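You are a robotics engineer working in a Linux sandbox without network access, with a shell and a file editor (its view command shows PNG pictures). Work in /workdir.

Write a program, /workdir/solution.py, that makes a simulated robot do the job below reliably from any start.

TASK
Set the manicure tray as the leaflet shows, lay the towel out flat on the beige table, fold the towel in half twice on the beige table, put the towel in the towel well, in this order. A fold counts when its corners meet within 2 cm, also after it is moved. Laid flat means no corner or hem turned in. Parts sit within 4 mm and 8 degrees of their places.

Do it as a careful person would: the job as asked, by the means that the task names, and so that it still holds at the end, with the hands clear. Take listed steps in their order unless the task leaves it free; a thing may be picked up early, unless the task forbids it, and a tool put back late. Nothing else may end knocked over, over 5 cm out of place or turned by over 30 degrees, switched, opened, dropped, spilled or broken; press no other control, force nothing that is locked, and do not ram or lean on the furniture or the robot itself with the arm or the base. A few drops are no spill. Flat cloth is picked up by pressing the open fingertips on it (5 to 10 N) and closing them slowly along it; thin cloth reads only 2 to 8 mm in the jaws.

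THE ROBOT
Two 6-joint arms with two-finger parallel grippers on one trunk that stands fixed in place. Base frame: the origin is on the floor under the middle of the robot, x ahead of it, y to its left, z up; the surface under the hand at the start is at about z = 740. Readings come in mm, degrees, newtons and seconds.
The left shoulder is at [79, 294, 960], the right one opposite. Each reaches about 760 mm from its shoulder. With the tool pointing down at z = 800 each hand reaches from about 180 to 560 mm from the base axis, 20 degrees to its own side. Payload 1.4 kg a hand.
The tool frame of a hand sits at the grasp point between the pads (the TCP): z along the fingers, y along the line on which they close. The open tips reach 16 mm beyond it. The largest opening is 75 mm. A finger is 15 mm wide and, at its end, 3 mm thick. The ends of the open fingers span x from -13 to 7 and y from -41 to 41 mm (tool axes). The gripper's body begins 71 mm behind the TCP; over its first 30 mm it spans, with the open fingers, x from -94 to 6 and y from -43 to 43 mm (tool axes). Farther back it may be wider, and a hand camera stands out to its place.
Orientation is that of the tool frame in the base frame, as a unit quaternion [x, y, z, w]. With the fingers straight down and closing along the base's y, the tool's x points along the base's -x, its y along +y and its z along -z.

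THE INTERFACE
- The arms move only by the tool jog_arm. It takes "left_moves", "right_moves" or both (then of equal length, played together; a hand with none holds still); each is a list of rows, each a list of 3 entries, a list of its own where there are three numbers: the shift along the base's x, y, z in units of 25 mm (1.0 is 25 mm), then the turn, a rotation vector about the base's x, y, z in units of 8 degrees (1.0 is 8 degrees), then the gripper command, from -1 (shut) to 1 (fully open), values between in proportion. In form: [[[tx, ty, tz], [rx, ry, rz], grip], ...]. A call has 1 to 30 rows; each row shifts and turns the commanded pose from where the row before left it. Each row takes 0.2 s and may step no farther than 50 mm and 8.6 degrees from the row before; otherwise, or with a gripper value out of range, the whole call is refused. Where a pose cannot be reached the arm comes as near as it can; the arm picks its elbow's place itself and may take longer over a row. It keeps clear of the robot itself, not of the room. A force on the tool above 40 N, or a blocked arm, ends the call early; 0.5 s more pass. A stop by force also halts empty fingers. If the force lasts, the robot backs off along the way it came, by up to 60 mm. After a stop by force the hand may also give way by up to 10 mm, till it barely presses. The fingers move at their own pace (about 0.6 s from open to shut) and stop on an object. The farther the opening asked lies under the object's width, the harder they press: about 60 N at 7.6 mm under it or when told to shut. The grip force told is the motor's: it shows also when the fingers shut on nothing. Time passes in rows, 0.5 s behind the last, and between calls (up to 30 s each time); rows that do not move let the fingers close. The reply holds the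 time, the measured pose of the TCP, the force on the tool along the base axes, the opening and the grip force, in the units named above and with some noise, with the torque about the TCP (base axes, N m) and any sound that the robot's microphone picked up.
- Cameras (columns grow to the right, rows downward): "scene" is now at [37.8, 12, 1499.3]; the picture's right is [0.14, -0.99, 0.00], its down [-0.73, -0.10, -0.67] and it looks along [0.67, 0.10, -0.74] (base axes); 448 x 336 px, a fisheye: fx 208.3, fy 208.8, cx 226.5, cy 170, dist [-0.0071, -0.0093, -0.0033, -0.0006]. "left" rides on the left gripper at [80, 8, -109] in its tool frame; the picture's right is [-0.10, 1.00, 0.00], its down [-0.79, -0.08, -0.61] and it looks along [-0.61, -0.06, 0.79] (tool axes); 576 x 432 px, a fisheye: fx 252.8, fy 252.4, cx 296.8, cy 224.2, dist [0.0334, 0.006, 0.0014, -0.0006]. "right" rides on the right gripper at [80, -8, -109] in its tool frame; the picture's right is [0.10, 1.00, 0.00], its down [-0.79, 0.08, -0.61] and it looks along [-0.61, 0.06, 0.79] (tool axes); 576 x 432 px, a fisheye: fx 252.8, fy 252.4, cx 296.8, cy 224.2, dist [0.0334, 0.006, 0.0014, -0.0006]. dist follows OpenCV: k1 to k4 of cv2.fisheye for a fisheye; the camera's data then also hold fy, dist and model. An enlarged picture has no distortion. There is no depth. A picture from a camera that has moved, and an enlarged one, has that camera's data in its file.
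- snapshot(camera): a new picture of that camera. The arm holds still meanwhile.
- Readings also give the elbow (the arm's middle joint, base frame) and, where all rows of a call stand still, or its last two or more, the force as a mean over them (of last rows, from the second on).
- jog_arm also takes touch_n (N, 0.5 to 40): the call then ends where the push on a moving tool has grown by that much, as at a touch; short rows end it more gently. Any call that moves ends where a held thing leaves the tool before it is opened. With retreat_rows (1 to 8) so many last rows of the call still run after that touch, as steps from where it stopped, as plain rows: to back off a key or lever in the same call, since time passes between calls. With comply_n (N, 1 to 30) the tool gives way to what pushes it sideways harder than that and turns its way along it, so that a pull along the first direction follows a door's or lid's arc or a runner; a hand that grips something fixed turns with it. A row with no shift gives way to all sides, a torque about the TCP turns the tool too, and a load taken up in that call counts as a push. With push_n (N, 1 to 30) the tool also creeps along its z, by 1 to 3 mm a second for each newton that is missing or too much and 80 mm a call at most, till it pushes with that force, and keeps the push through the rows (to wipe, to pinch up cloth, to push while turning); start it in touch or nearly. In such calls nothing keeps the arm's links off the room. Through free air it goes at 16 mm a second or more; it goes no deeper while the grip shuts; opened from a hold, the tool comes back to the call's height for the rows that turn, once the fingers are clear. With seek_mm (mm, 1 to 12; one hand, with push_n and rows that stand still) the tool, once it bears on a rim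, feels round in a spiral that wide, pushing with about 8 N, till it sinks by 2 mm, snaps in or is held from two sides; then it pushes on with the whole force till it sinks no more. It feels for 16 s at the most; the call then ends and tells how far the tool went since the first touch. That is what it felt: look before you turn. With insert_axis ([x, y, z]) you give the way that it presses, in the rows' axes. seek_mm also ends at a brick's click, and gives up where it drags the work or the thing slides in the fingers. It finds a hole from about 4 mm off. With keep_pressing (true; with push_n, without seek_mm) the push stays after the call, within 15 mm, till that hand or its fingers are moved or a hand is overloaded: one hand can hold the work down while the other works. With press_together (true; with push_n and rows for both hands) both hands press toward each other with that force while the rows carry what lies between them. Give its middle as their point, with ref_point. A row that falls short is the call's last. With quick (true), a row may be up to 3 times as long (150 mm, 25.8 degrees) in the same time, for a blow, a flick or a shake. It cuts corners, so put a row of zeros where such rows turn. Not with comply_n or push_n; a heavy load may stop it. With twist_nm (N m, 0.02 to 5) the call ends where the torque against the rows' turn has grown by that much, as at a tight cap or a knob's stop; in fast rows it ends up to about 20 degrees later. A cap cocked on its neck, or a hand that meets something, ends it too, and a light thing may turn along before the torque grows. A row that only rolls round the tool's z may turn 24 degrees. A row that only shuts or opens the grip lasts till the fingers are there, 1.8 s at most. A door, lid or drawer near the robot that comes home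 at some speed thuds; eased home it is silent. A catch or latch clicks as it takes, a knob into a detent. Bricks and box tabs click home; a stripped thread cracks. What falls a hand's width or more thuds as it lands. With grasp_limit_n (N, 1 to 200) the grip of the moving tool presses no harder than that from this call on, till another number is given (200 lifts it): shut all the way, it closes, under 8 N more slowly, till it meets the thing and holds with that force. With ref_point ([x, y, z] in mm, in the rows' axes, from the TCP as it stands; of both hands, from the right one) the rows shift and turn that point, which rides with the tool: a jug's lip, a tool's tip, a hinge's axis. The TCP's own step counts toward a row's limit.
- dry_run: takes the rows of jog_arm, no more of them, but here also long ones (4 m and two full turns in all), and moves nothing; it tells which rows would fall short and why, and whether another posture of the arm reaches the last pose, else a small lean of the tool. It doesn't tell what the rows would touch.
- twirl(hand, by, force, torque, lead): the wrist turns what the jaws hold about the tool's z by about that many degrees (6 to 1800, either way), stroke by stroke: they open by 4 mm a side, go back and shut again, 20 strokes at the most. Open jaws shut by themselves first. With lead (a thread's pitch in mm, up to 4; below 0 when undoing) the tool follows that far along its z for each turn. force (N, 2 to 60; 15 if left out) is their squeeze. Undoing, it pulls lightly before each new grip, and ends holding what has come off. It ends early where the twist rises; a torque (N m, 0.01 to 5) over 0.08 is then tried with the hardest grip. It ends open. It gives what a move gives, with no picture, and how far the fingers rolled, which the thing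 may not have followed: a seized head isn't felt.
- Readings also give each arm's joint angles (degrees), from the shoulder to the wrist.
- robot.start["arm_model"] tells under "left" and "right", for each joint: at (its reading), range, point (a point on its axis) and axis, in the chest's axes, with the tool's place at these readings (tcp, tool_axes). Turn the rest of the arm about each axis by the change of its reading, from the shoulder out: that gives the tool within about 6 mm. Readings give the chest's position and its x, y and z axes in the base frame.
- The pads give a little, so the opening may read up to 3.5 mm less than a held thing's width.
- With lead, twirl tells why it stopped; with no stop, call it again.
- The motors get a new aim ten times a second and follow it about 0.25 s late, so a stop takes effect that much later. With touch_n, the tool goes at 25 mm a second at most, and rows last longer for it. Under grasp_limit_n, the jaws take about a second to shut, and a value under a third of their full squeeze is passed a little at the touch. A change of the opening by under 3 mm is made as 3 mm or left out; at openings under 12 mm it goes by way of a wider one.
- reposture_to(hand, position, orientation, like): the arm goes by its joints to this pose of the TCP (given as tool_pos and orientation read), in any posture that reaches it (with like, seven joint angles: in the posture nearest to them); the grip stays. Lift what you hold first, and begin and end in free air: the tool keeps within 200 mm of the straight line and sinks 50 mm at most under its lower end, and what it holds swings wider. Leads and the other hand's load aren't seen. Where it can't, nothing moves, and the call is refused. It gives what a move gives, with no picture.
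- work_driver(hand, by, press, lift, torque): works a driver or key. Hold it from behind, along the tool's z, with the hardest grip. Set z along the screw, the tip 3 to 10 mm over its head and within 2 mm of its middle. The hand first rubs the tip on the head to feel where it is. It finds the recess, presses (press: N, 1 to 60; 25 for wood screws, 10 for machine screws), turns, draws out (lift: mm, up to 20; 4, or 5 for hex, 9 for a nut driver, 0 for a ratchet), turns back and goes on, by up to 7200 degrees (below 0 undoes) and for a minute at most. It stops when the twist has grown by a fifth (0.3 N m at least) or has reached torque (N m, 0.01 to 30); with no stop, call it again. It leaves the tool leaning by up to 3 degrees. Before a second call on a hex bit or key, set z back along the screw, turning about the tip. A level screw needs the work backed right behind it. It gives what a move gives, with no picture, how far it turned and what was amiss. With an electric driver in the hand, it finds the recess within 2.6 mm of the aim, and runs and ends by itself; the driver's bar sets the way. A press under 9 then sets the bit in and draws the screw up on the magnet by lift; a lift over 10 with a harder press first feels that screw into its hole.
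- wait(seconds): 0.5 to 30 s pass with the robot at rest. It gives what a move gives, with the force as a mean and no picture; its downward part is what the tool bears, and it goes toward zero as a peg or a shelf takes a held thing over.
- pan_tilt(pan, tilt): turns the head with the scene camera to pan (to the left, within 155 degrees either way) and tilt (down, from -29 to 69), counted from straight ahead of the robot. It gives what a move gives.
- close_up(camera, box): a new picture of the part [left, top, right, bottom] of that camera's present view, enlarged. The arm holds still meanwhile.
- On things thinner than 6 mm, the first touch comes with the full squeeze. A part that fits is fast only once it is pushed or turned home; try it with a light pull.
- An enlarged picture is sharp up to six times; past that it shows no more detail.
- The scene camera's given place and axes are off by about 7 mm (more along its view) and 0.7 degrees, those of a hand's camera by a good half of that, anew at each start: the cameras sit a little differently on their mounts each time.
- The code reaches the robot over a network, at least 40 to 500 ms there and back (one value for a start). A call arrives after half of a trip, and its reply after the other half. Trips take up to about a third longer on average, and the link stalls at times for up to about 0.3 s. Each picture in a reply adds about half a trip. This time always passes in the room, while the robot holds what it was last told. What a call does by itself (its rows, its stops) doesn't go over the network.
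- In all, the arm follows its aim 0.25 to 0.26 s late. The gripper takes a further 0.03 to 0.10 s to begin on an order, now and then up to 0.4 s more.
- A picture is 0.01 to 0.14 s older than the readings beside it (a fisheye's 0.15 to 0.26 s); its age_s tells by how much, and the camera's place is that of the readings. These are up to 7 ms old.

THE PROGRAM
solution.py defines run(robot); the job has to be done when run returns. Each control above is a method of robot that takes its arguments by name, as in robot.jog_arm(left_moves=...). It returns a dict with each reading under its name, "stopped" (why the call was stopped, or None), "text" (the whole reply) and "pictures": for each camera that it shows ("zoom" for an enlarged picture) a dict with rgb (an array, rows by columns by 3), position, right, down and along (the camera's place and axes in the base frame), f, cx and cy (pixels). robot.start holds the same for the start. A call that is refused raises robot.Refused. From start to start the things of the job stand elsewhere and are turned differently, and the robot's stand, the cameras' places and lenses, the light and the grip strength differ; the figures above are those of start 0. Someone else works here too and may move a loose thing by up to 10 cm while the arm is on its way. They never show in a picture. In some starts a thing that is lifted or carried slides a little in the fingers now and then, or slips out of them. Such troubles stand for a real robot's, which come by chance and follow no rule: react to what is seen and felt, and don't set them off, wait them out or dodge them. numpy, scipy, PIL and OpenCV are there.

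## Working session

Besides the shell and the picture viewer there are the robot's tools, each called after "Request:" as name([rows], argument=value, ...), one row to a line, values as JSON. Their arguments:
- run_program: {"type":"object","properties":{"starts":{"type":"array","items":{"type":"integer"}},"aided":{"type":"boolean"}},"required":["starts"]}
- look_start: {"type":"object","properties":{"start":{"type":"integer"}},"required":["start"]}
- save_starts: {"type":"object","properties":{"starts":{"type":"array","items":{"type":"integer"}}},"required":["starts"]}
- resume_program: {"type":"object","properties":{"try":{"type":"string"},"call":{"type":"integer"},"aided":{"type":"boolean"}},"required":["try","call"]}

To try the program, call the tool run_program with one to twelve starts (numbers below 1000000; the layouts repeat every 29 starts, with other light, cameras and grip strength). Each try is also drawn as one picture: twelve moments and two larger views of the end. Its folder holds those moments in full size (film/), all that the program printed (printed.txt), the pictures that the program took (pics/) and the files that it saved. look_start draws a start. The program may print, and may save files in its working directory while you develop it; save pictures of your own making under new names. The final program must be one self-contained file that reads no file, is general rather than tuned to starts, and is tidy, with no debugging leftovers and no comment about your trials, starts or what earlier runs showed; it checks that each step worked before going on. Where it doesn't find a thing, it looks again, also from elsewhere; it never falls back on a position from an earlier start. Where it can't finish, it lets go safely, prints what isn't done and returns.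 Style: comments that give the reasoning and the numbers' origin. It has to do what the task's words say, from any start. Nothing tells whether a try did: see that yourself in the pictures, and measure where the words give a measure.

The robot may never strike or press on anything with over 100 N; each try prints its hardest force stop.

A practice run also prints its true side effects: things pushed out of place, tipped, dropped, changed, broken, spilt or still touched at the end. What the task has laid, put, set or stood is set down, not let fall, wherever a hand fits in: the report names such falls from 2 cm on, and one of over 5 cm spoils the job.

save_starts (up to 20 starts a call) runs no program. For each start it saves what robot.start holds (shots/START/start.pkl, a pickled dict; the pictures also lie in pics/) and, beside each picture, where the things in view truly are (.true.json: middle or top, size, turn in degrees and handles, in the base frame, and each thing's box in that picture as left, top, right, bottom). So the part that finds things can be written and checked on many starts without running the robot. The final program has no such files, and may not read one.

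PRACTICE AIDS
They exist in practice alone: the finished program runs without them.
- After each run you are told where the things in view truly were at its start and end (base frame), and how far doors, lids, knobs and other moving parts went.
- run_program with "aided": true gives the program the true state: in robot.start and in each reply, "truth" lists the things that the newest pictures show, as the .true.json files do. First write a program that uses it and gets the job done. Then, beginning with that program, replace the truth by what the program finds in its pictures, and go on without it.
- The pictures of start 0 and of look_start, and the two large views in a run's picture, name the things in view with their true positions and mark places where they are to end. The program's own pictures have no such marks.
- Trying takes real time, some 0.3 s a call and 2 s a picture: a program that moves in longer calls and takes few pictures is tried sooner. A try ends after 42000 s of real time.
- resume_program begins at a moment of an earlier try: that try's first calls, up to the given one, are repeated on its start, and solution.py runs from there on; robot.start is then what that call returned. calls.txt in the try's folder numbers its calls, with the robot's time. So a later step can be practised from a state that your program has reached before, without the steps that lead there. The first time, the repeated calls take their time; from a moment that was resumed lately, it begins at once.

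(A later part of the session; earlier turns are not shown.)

```bash
cd /workdir && ls && wc -l src/*.py && cat src/z_main.py
```

```text
b.sh
bf.sh
e.sh
exp1.py
exp10.py
exp11.py
exp12.py
exp13.py
exp14.py
exp15.py
exp16.py
exp17.py
exp18.py
exp19.py
exp2.py
exp20.py
exp21.py
exp22.py
exp23.py
exp24.py
exp25.py
exp26.py
exp27.py
exp28.py
exp3.py
exp30.py
exp4.py
exp5.py
exp6.py
exp7.py
exp8.py
exp9.py
last.sh
lg.sh
lib21.py
pics
runs
s.sh
shots
sm.sh
solution.py
src
st.sh
start0
tools
v
   124 src/a_geom.py
    49 src/b_cam.py
    61 src/c_edges.py
   127 src/d_tray.py
   287 src/e_arm.py
   214 src/f_room.py
   265 src/g_rig.py
   218 src/h_part.py
   192 src/i_find.py
   540 src/j_set.py
   266 src/m_cloth.py
   429 src/n_towel.py
   149 src/o_fold.py
    27 src/z_main.py
  2948 total


def run(robot):
    rig, undone = Rig(robot), ["setting the tray", "laying the towel flat, folding it and putting it in the well"]
    try:
        rig.calibrate()
        setting = Setting(rig)
        setting.set_all()
        if setting.held:
            raise Trouble("a part cannot be set down anywhere")
        setting.make_room()
        setting.stand_file_up()
        try:
            Folding(setting).finish()
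            undone.pop()
        except Trouble as trouble:
            print("Stopped:", trouble)
        # The work beside the tray may have shaken it, so the parts are looked at once more.
        upright = setting.stand_file_up()
        rig.rest_both()
        setting.check_set()
        undone[:1] = ["standing the %s in its hole" % name for name in ORDER if not setting.is_set(name) or (name == "file" and not upright)]
    except (Trouble, robot.Refused) as trouble:
        print("Stopped:", trouble)
    with contextlib.suppress(Trouble, robot.Refused):
        rig.rest_both()
    print("Not done: %s." % "; ".join(undone) if undone else "Done.")
```

```bash
cd /workdir && cat src/o_fold.py
```

```text
# Outlines (length and width) between which the corners of a fold can meet within 2 cm. True
# folds measure 172 by 268 and 180 by 140, with the layers' thickness and the tubes at the creases.
FOLDED = {1: ((166, 255), (185, 285)), 2: ((165, 122), (198, 152))}
INNER_TURN, EDGE_DEPTH = 2.7, 44.0


class Folding:
    """Folds the flat towel twice and puts it in the well.

    Each flap is let go a little above the layer under it: there the pinched loop springs
    open freely, while on the cloth it would stay as a wave or drag that layer along."""

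    def __init__(self, setting):
        self.setting, self.rig, self.towel = setting, setting.rig, Towel(setting.rig)
        self.hands, self.arm = self.towel.hands, self.towel.left
        self.folds = 0
        self.tray = self.well = self.to_holes = self.side = self.site = None

    def follow_tray(self):
        """Looks whether the tray is still in its place, and lays the work out anew if it is not."""
        self.rig.rest_both()
        with contextlib.suppress(Trouble):
            self.setting.follow_tray()
        if self.tray is None or np.abs(wrap(self.rig.tray - self.tray)).max() > 8:
            self.tray, self.towel.site = self.rig.tray, self.towel.choose_site()
            self.side, self.site = self.choose_site()
        R, p = tray_pose(self.rig.tray)
        self.well, self.to_holes = (p + R @ at(WELL_CENTRE, 0))[:2], R[:2, 1]

    def edge_hold(self, side, middle, ahead, length, width):
        """Where the second fold takes the left edge (side 1) or the right one: both layers, near its middle."""
        outward = side * left_of(ahead)
        return middle + (70 - length / 2) * ahead + (width / 2 - EDGE_DEPTH) * outward, -outward, EDGE_DEPTH + 14, 2, 10

    def choose_site(self):
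        """The side at which the second fold starts, and a site with room for that even if the towel lands 12 mm off."""
        best = np.inf, 1, self.towel.site
        for cost, site in sites(self.rig, 210):
            for side in (1, -1):
                total = cost + 0.5 * max(290 - site.origin[0], 0)
                for off in (12, 0):
                    ways = total < best[0] and self.hands.pinches(self.arm, *self.edge_hold(side, site.at(100, 130 + side * off), site.ahead, 172, 266))
                    total += 0.12 * ways[0].cost if ways else 50 if off else np.inf
                best = min(best, (total, side, site), key=lambda choice: choice[0])
        return best[1:]

    def is_folded(self, outline, times):
        sizes, (low, high) = outline.rectangle()[2], FOLDED[times]
        return (sizes > low).all() and (sizes < high).all() and outline.area > 0.86 * sizes.prod()

    def beyond_well(self, outline):
        """By how many mm the outline passes the well's rim."""
        return (np.abs((outline.points - self.well) @ np.c_[left_of(self.to_holes), self.to_holes]) - WELL_HALF).max()

    def first_fold(self, hem):
        """Hangs the towel from its near hem, lays its lower half down, and brings the held hem back to the free one."""
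        towel, site = self.towel, self.site
        towel.take_hem(hem)
        towel.carry_hem(hem, [(40, HANG + 45), (-10, HANG + 45)], 24, still=4, site=site)
        # The way goes a little too far at first, so that the free hem is drawn out flat.
        towel.carry_hem(hem, [(0, HANG + 10), (70, HANG - 10), (140, HANG - 55), (225, 122), (205, 132)], 14, 1, site=site)
        # The left upper arm may hide the free hem's left corner, so the hem is followed from the right one.
        outline = towel.see()
        corner = outline.end(-site.ahead - site.left)
        side = outline.stretch(corner.index - 220, corner.index - 15)
        across = unit(side[:60].mean(0) - side[-60:].mean(0))
        if not corner.crisp or np.ptp(side @ left_of(across)) > 9 or across @ site.left < 0.95:
            towel.lay_down(hem, HANG)
            raise Trouble("the free hem has not come down flat")
        # The hands aim 4 mm too far apart, to keep the hem taut, and a pinch takes 2 mm less of the corner than it aims to.
        lower = Site(side.mean(0) + ((corner.xy - side.mean(0)) @ across - 6) * across, -left_of(across))
        # In the second fold the inner layer needs 25 mm less cloth, so its hem is laid 10 mm toward the side that
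        # stays. Cloth does not shear, so it is turned about the crease for that; else it would spring round when let go.
        crease, turn = lower.at(200, TOWEL_SHORT / 2), rz(self.side * INNER_TURN)[:2, :2]
        landed = Site(crease + turn @ (lower.origin - crease), turn @ lower.ahead)
        towel.carry_hem(hem, [(166, 130), (104, 86), (DEPTH - 2, DROP)], 10, 1, site=landed)
        self.hands.settle()
        self.hands.let_go({arm: -landed.ahead for arm in hem.holds})

    def second_fold(self, outline):
        """Takes both layers at a side edge, near their corners, and lays them over on the other edge."""
        middle, ahead, (length, width) = outline.sides()
        hold = self.edge_hold(self.side, middle, ahead, length, width)
        outward, reach = -hold[1], width / 2 - EDGE_DEPTH
        near = hold[0] - reach * outward
        self.hands.take(self.arm, *hold, check=self.towel.still_there)
        short = 11.5 - 3.5 * self.side
        # Up and down at about 45 degrees the flap hangs slack and pulls at nothing.
        way = [(0.8 * reach, 0, 30), (0, 0, reach + 14), (short - 6 - 0.55 * reach, 0, 0.45 * reach + 30), (short - reach, 0, 44)]
        self.hands.carry({self.arm: [at(near + s * outward + k * ahead, TABLE_Z + z) for s, k, z in way]}, 10, {self.arm: -outward}, 2)
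        self.hands.settle()
        self.hands.let_go({self.arm: -outward})

    def put_in_well(self, outline):
        """Carries the towel by its four hems, which keeps them in place, and draws it in over a rim so that it trails."""
        arm, hands, floor = self.arm, self.hands, TABLE_Z + TRAY_FLOOR
        middle, ahead, (length, _) = outline.rectangle()
        hold, hang, lengthwise = length / 2 - 58, length - 58, left_of(self.to_holes)
        pinch = hands.take(arm, middle - hold * ahead, ahead, 73.0, 4.7, 10, check=self.towel.still_there)
        over = middle + (0.6 * hang - hold) * ahead
        hands.carry({arm: [at(middle + (10 - hold) * ahead, TABLE_Z + 50), at(over, TABLE_Z + hang + 15), at(over, 1000)]}, 14, {arm: ahead}, 2)
        for lead in sorted((lengthwise, -lengthwise), key=lambda way: abs(wrap(pinch.closing(-way) - 90 - arm.heading(self.well)))):
            way = [at(self.well + (hold + s) * lead, z) for s, z in
                   ((-200, 1000), (-200, floor + hang + 50), (-130, floor + 125), (-55, floor + 72), (0, floor + 36))]
            try:
                hands.carry({arm: way}, 12, {arm: -lead}, 2, exact=True)
                return hands.let_go({arm: lead})
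            except NoWay:
                continue
        hands.carry({arm: [at(over, TABLE_Z + hang + 50), at(middle - (hold + 20) * ahead, TABLE_Z + 36)]}, 12, {arm: ahead}, 2)
        hands.let_go({arm: -ahead})
        raise Trouble("the hand finds no way into the well")

    def choose(self, outline, done):
        """The next step, and with what."""
        towel = self.towel
        if self.folds and self.is_folded(outline, self.folds) and done[-4:] != [None] * 4:
            return self.second_fold if self.folds == 1 else self.put_in_well, (outline,)
        step, arguments = towel.next_step(outline, done, self.folds > 0)
        self.folds = 0
        if step == towel.lay_flat and towel.is_flat(outline) and towel.plan_hem(*arguments, self.site):
            return self.first_fold, arguments
        return step, arguments

    def finish(self):
        """Looks, and takes the step that what it sees calls for, till the towel is in the well."""
        towel, done = self.towel, []
        for _ in range(45):
            try:
                if done[-1:] == [self.put_in_well]:
                    if self.beyond_well(towel.look(TABLE_Z + 22)) < 12:
                        return
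                    raise Trouble("it lies over the well's rim")
                self.follow_tray()
                step, arguments = self.choose(towel.look(), done)
                towel.last = step.__name__
                step(*arguments)
                done.append(step)
                self.folds += step in (self.first_fold, self.second_fold)
            except Trouble as trouble:
                print("Towel:", trouble)
                done.append(None)
                with contextlib.suppress(Trouble):
                    towel.put_down()
            if self.hands.held:
                raise Trouble("the towel cannot be laid down again")
        raise Trouble("the towel would not lie flat and fold")
```

```bash
cd /workdir && cat src/m_cloth.py
```

```text
CLOTH_Z = TABLE_Z + 4.0                         # the top of one layer
LAYER = 3.0                                     # one layer's thickness under a finger
# Let go from this height, a pinched loop springs open; on the table it would stay as a wave or roll under.
DROP = 34.0


class Pinch:
    """Where the hand stands as it closes on cloth.

    On a heap (no layers given) both fingers close on xy. At a hem the inner finger
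    pins the layers at xy while the outer one sweeps along the table and pushes them up."""

    def __init__(self, xy, inward, yaw, pitch, opening, layers):
        self.xy, self.inward, self.opening, self.layers = np.array(xy[:2]), inward, opening, layers
        self.yaw, self.pitch, self.R, self.edge = yaw, pitch, tool_R(yaw, pitch), np.clip(0.6 * pitch - 3, -9, 6)
        self.hold = np.array([self.edge, 0.0, 13.0])        # where the cloth leaves the fingers (tool axes)
        self.cost = self.askew = 0.0

    def pose(self, width):
        # The hand leans so that both fingers bear, till the cloth has buckled up between them.
        width = max(width, 5.0 + 2 * LAYER * self.layers)
        turn = rot(np.cross(self.inward, UP) * math.asin(LAYER * self.layers / max(width, 0.6 * self.opening)))
        middle = at(self.xy, TABLE_Z + LAYER * max(self.layers, 1)) - turn @ self.inward * width / 2 * (self.layers > 0)
        return middle - turn @ self.R @ [self.edge, 0, TIP], turn @ self.R

    def hover(self):
        p, R = self.pose(self.opening)
        return p + 45 * UP, R

    def turned(self, inward):
        """The tool's axes once the cloth is turned, lying level, to run along inward."""
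        return rz(direction(inward) - direction(self.inward) + self.askew) @ self.R

    def closing(self, inward):
        return direction(self.turned(inward)[:, 1])


class Postures:
    """Ways for an arm to hold cloth at about one point, with their costs."""

    def __init__(self, points, axes, joints, gaps, cost=None, shapes=None):
        self.points, self.axes, self.joints, self.gaps, self.cost, self.shapes = points, axes, joints, gaps, cost, shapes


class Carriage:
    """The postures in which an arm can hold cloth along a way, and the best run through them."""

    PITCH, ROLL, SPIN = combinations([-20, -10, 0, 12, 25, 38, 50, 62, 75, 90], [-40, -25, -12, 0, 12, 25, 40], range(-108, 109, 18))
    # Where the hand has no room, the cloth may be held this far off the way.
    DODGES = np.array([[0, 0, 0], [0, 15, 8], [0, -15, 0], [0, 0, 25], [-30, 10, 0], [0, 15, 45], [-60, 15, 10], [0, 0, 75]], float)

    LEANS = np.array([ry(a) @ rx(b) for a in (-30, -20, -10, 0, 10, 20, 30) for b in (-12, 0, 12)])

    def __init__(self, room, arm, pinch, points, inward, level):
        self.layers = [Postures(points[:1], arm.pose()[1][None], arm.joints()[None], room.gaps_to_things(arm, [arm.joints()], 10.0)[0])]
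        hold, wanted = pinch.hold, pinch.R if inward is None else pinch.turned(inward)
        for k, point in enumerate(points[1:], 1):
            R = np.vstack([tool_R(arm.heading(point), self.PITCH, self.ROLL) @ rz(self.SPIN), wanted @ self.LEANS])
            # Jaws that end turned against the cloth, or that slant it, leave it twisted.
            late = (k / (len(points) - 1)) ** 4
            slant, turn = np.degrees(np.arccos(np.clip(R[:, 2] @ wanted[2], -1, 1))), wrap(direction(R[..., 1]) - direction(wanted[:, 1]))
            awkward = (0, late, 1)[level] * 0.025 * slant ** 2 + (inward is not None) * late * (0.02 * turn ** 2 + 0.5 * (level > 0) * np.abs(turn))
            found = []
            for dodge in self.DODGES:
                joints = arm.inverse(point + dodge - R @ hold, R)
                # Only postures that the arm can get to from the last point are worth testing.
                some = (arm.margin(joints) > 3) & (spatial.distance.cdist(joints, self.layers[-1].joints, "chebyshev").min(1) < 45)
                if some.any():
                    gaps, (centres, radii) = room.gaps_to_things(arm, joints[some], 10.0)
                    cost = awkward[some] + strain(arm, joints[some]) + nearness(gaps) + (0.4 + 0.6 * late) * np.linalg.norm(dodge)
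                    best = np.argsort(cost)[:400]
                    found.append((np.tile(point + dodge, (len(best), 1)), R[some][best], joints[some][best], gaps[best],
                                  cost[best], centres[:, best].swapaxes(0, 1)))
                    if cost.min() < 25 + 0.7 * np.linalg.norm(dodge):
                        break
            if not found:
                raise NoWay("the cloth cannot be carried so far")
            *columns, centres = map(np.concatenate, zip(*found))
            self.layers.append(Postures(*columns, (centres.swapaxes(0, 1), radii)))
        self.keys = self.shapes = None

    def choose(self, others=None, caution=0.0):
        """Picks tool axes that change little and keep clear of the other arm's shapes."""
        best, backs = np.zeros(1), []
        for k, (last, layer) in enumerate(zip(self.layers, self.layers[1:])):
            turn = np.arccos(np.clip((layer.axes.reshape(-1, 9) @ last.axes.reshape(-1, 9).T - 1) / 2, -1, 1))
            # The camera, 150 mm from the cloth, must not swing farther than there is room at both ends.
            swing = np.clip(150 * turn - np.clip(layer.gaps[:, None], 8, None) - np.clip(last.gaps, 8, None), 0, None)
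            total = (best + 0.008 * np.degrees(turn) ** 2 + 0.05 * swing ** 2
                     + 0.002 * spatial.distance.cdist(layer.joints, last.joints, "sqeuclidean"))
            best = total.min(1) + layer.cost + (nearness(gaps_between(layer.shapes, others[k]) - caution) if others else 0)
            backs.append(total.argmin(1))
        k, self.keys, self.shapes = best.argmin(), [], []
        for layer, back in zip(self.layers[:0:-1], backs[::-1]):
            self.keys.insert(0, (layer.points[k], layer.axes[k]))
            self.shapes.insert(0, (layer.shapes[0][:, k], layer.shapes[1]))
            k = back[k]
        self.keys.insert(0, (self.layers[0].points[0], self.layers[0].axes[0]))


class ClothHands:
    """Pinching, carrying and letting go of cloth with one hand or both."""

    def __init__(self, rig):
        self.rig, self.room = rig, rig.room
        self.held = {}                          # the pinch of each arm that holds cloth
        self.ends = {}

    def pinches(self, arm, xy, inward, opening, layers=0, give=40, end=None, beside=()):
        """The ways to pinch at xy, closing within give degrees of inward, the best first.

        With end, (place, inward), the wrist must also have room to turn the cloth that way;
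        beside are the shapes of the other arm where that is to come."""
        found = []
        for off, sense, pitch in zip(*combinations(range(-give, give + 1, 10), (-90, 90), (-30, -20, -10, 0, 10, 20, 30, 38, 44, 49))):
            way = rz(off) @ at(inward, 0)
            pinch = Pinch(xy, way, direction(way) + sense, pitch, opening, layers)
            pinch.askew, pinch.cost = off, 16 * (off / max(give, 1)) ** 2 + 0.012 * pitch ** 2 * (1.5 if pitch < 0 else 1)
            if end:
                pinch.cost += min(0.1 * max(abs(wrap(pinch.closing(end[1]) - 90 - arm.heading(end[0]))) - 95, 0) ** 2, 120)
            found.append(pinch)
        costs = np.array([pinch.cost for pinch in found])
        for width, poses in ((opening, [p.hover() for p in found]), (opening, [p.pose(opening) for p in found]),
                             (10.0, [p.pose(10.0) for p in found])):
            joints = arm.inverse(*map(np.array, zip(*poses)))
            costs[arm.margin(joints) < 2] = np.inf
            some = costs < 300
            if some.any():
                gaps, shapes = self.room.gaps_to_things(arm, joints[some], width)
                for other in [self.room.other_arm(arm), *beside]:
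                    gaps = np.minimum(gaps, gaps_between(shapes, other))
                costs[some] += (nearness(gaps) + strain(arm, joints[some])) / 3
        if end and layers and some.any():
            # A hand that has to slant at the end lets its corner fall some mm off.
            R, holds = (np.array(column)[some] for column in zip(*[(pinch.turned(end[1]), pinch.hold) for pinch in found]))
            joints = arm.inverse(at(end[0], TABLE_Z + DROP) - np.einsum("kij,kj->ki", R, holds), R)
            costs[some] += np.minimum(nearness(self.room.gaps_to_things(arm, joints, 10.0)[0]) + strain(arm, joints), 20)
        for pinch, cost in zip(found, costs):
            pinch.cost = cost
        return [found[k] for k in np.argsort(costs) if costs[k] < 300]

    def take(self, arm, xy, inward, opening, layers=0, give=40, end=None, beside=(), check=None):
        """Pinches the cloth; jaws that stay empty try again, wider and deeper.

        A heap looks longer than it is by its height's shadow, so there they try nearer to the head."""
        for more in (0.0, 7.0, 14.0):
            ways = self.pinches(arm, xy + more * (inward if layers else -3 * unit(xy)), inward, min(opening + more, 75.0), layers, give, end, beside)
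            for pinch in ways[:2] + ways[3::4][:4]:
                try:
                    down = [arm.inverse(*pinch.pose(mm)) for mm in (pinch.opening, 10.0)]
                    self.room.travel(arm, arm.inverse(*pinch.hover()), pinch.opening, then=down)
                    break
                except NoWay:
                    continue
            else:
                raise Trouble("the %s hand cannot get at the cloth" % arm.hand)
            if check and not more:
                check()
            self.held[arm] = pinch
            width = self.pinch(arm, pinch)
            if EMPTY + 0.5 < width < 12 + 2 * layers:
                return pinch
            self.let_go({arm: np.zeros(2)}, width + 30)
            if width > 12:
                # From a thick bunch the towel would stand out sideways and sweep over the tray.
                raise Trouble("the %s hand took a whole bunch" % arm.hand)
        raise Trouble("the %s hand got no cloth" % arm.hand)

    def pinch(self, arm, pinch):
        """Presses the open tips on the cloth and closes them slowly; returns what the jaws read."""
        p, R = pinch.pose(pinch.opening)
        arm.through([(p + 12 * UP, R)], step=12.0)
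        arm.settle(p + 12 * UP, R, mm=1.5, tries=2)
        way = arm.commands(arm.solve(line([arm.pose(), (p, R)], 4.0)))
        push = arm.pressing([0, 0, -max(6.0, 3.5 + pinch.layers)])
        widths = list(np.arange(pinch.opening - 4, 4, -4.0)) + [0.0] * 3
        closing = arm.commands(arm.solve([pinch.pose(mm) for mm in widths]), arm.inverse(p, R))
        try:
            drive({arm: (way + [way[-1] + push * k for k in (0.5, 1, 1)] + [q + push for q in closing],
                         [grip_for(mm) for mm in [pinch.opening] * (3 + len(way)) + widths])}, grasp_limit_n=200)
        except Trouble:
            if arm.opening >= EMPTY:
                raise
        return arm.opening

    def holding(self, arm):
        p, R = arm.pose()
        return p + R @ self.held[arm].hold

    def plan_carry(self, ways, spacing, step, inward, level):
        """True joint angles for each row, {arm: joints}, that take the cloth along its ways."""
        points = {arm: np.vstack([self.holding(arm), way]) for arm, way in ways.items()}
        length = np.max([np.linalg.norm(np.diff(p, axis=0), axis=1) for p in points.values()], 0)
        marks = np.concatenate([[0.0]] + [k + np.linspace(0, 1, int(mm / spacing) + 2)[1:] for k, mm in enumerate(length)])
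        runs = {arm: Carriage(self.room, arm, self.held[arm], np.array([np.interp(marks, np.arange(len(p)), c) for c in p.T]).T,
                              inward and inward[arm], level) for arm, p in points.items()}
        first, second = list(runs.values())[0], list(runs.values())[-1]
        if first is second:
            first.choose([self.room.other_arm(*ways)] * len(marks), self.room.caution)
        else:
            # Each arm in turn makes the best of where the other has chosen to be.
            second.choose()
            for one, other in ((first, second), (second, first)) * 2:
                one.choose(other.shapes, self.room.caution)
        keys = {arm: run.keys for arm, run in runs.items()}
        rows = np.max([[max(mm / step, deg / 6.0, 0.5) for mm, deg in map(pose_gap, way[:-1], way[1:])] for way in keys.values()], 0)
        ends = np.r_[0, np.cumsum(rows)]
        # Speed rises over the first three rows and falls over the last three, so that the cloth swings little.
        count = int(ends[-1]) + 4
        speed = np.minimum(1, np.minimum(np.arange(count) + 1, count - np.arange(count)) / 4)
        times = np.interp(np.cumsum(speed) / speed.sum() * ends[-1], ends, np.arange(len(ends)))
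        poses = {arm: [between(way[k], way[k + 1], t - k) for t in times for k in [min(int(t), len(way) - 2)]] for arm, way in keys.items()}
        return {arm: arm.solve([(p - R @ self.held[arm].hold, R) for p, R in way]) for arm, way in poses.items()}

    def carry(self, ways, step=20.0, inward=None, level=0, still=2, exact=False):
        """Takes the held cloth through points, {arm: points}, the hands in step with each other.

        With inward, {arm: direction}, the hands turn the cloth so; with level 1 it ends level, with 2 it stays so.
        With exact, nothing moves unless they can end within 18 mm and 15 degrees of what is asked."""
        for caution, spacing in ((0.0, 65.0), (10.0, 40.0), (24.0, 28.0)):
            with self.room.careful(caution):
                joints = self.plan_carry(ways, spacing, step, inward, level)
            gaps = [self.room.gaps_to_things(arm, [arm.joints()] + way, 10.0)[0] for arm, way in joints.items()]
            if all(g.min() > min(g[0], 6.0) - 5 for g in gaps) and allowed(joints):
                break
        else:
            raise NoWay("no clear way to carry the cloth")
        for arm, way in joints.items() if exact else ():
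            (p, R), pinch = arm.forward(way[-1]), self.held[arm]
            if np.linalg.norm(p + R @ pinch.hold - ways[arm][-1]) > 18 or abs(wrap(direction(R[:, 1]) - pinch.closing(inward[arm]))) > 15:
                raise NoWay("the hand cannot bring the cloth there")
        commands = {arm: arm.commands(way) for arm, way in joints.items()}
        self.ends = {arm: arm.forward(way[-1]) for arm, way in joints.items()}
        drive({arm: (way + way[-1:] * still, [arm.grip] * (len(way) + still)) for arm, way in commands.items()})
        if min(arm.opening for arm in ways) < EMPTY:
            raise Trouble("the cloth slipped out")

    def settle(self):
        """Makes up for what the hands have fallen short of the end of their last way."""
        for arm, pose in self.ends.items():
            arm.settle(*pose, mm=1.5, tries=2)

    def let_go(self, ways, opening=50.0, wipe=0.0):
        """Opens with the inner finger at rest, then wipes the hem outward and rises; {arm: outward}."""
        plans = {}
        for arm, outward in ways.items():
            p, R = arm.pose()
            out = at(outward, 0)
            spread = (opening - arm.opening) / 2 * abs(R[:, 1] @ out)
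            offsets = [out * spread * t for t in (0.2, 0.5, 0.8, 1, 1)] + [out * (spread + wipe * t) + 8 * UP for t in (0, 0.33, 0.66, 1)]
            offsets += [offsets[-1] + mm * UP for mm in (10, 25, 45)]
            joints = [arm.joints()]
            least = min(self.room.gaps(arm, joints, opening)[0] - 1, 12.0)
            for d in offsets:
                # Where a thing or a joint's limit is in the way, the hand only rises.
                here = arm.forward(joints[-1])[0]
                for q in (arm.inverse(p + d, R), arm.inverse(at(here, p[2] + d[2]), R), joints[-1]):
                    if arm.margin(q) > 0 and self.room.gaps(arm, [q], opening)[0] > least:
                        break
                joints.append(q)
            widths = arm.opening + (opening - arm.opening) * np.minimum(1, np.arange(1, len(joints)) / 3.5)
            plans[arm] = arm.commands(joints[1:]), [grip_for(mm) for mm in widths]
            self.held.pop(arm, None)
        drive(plans)
```

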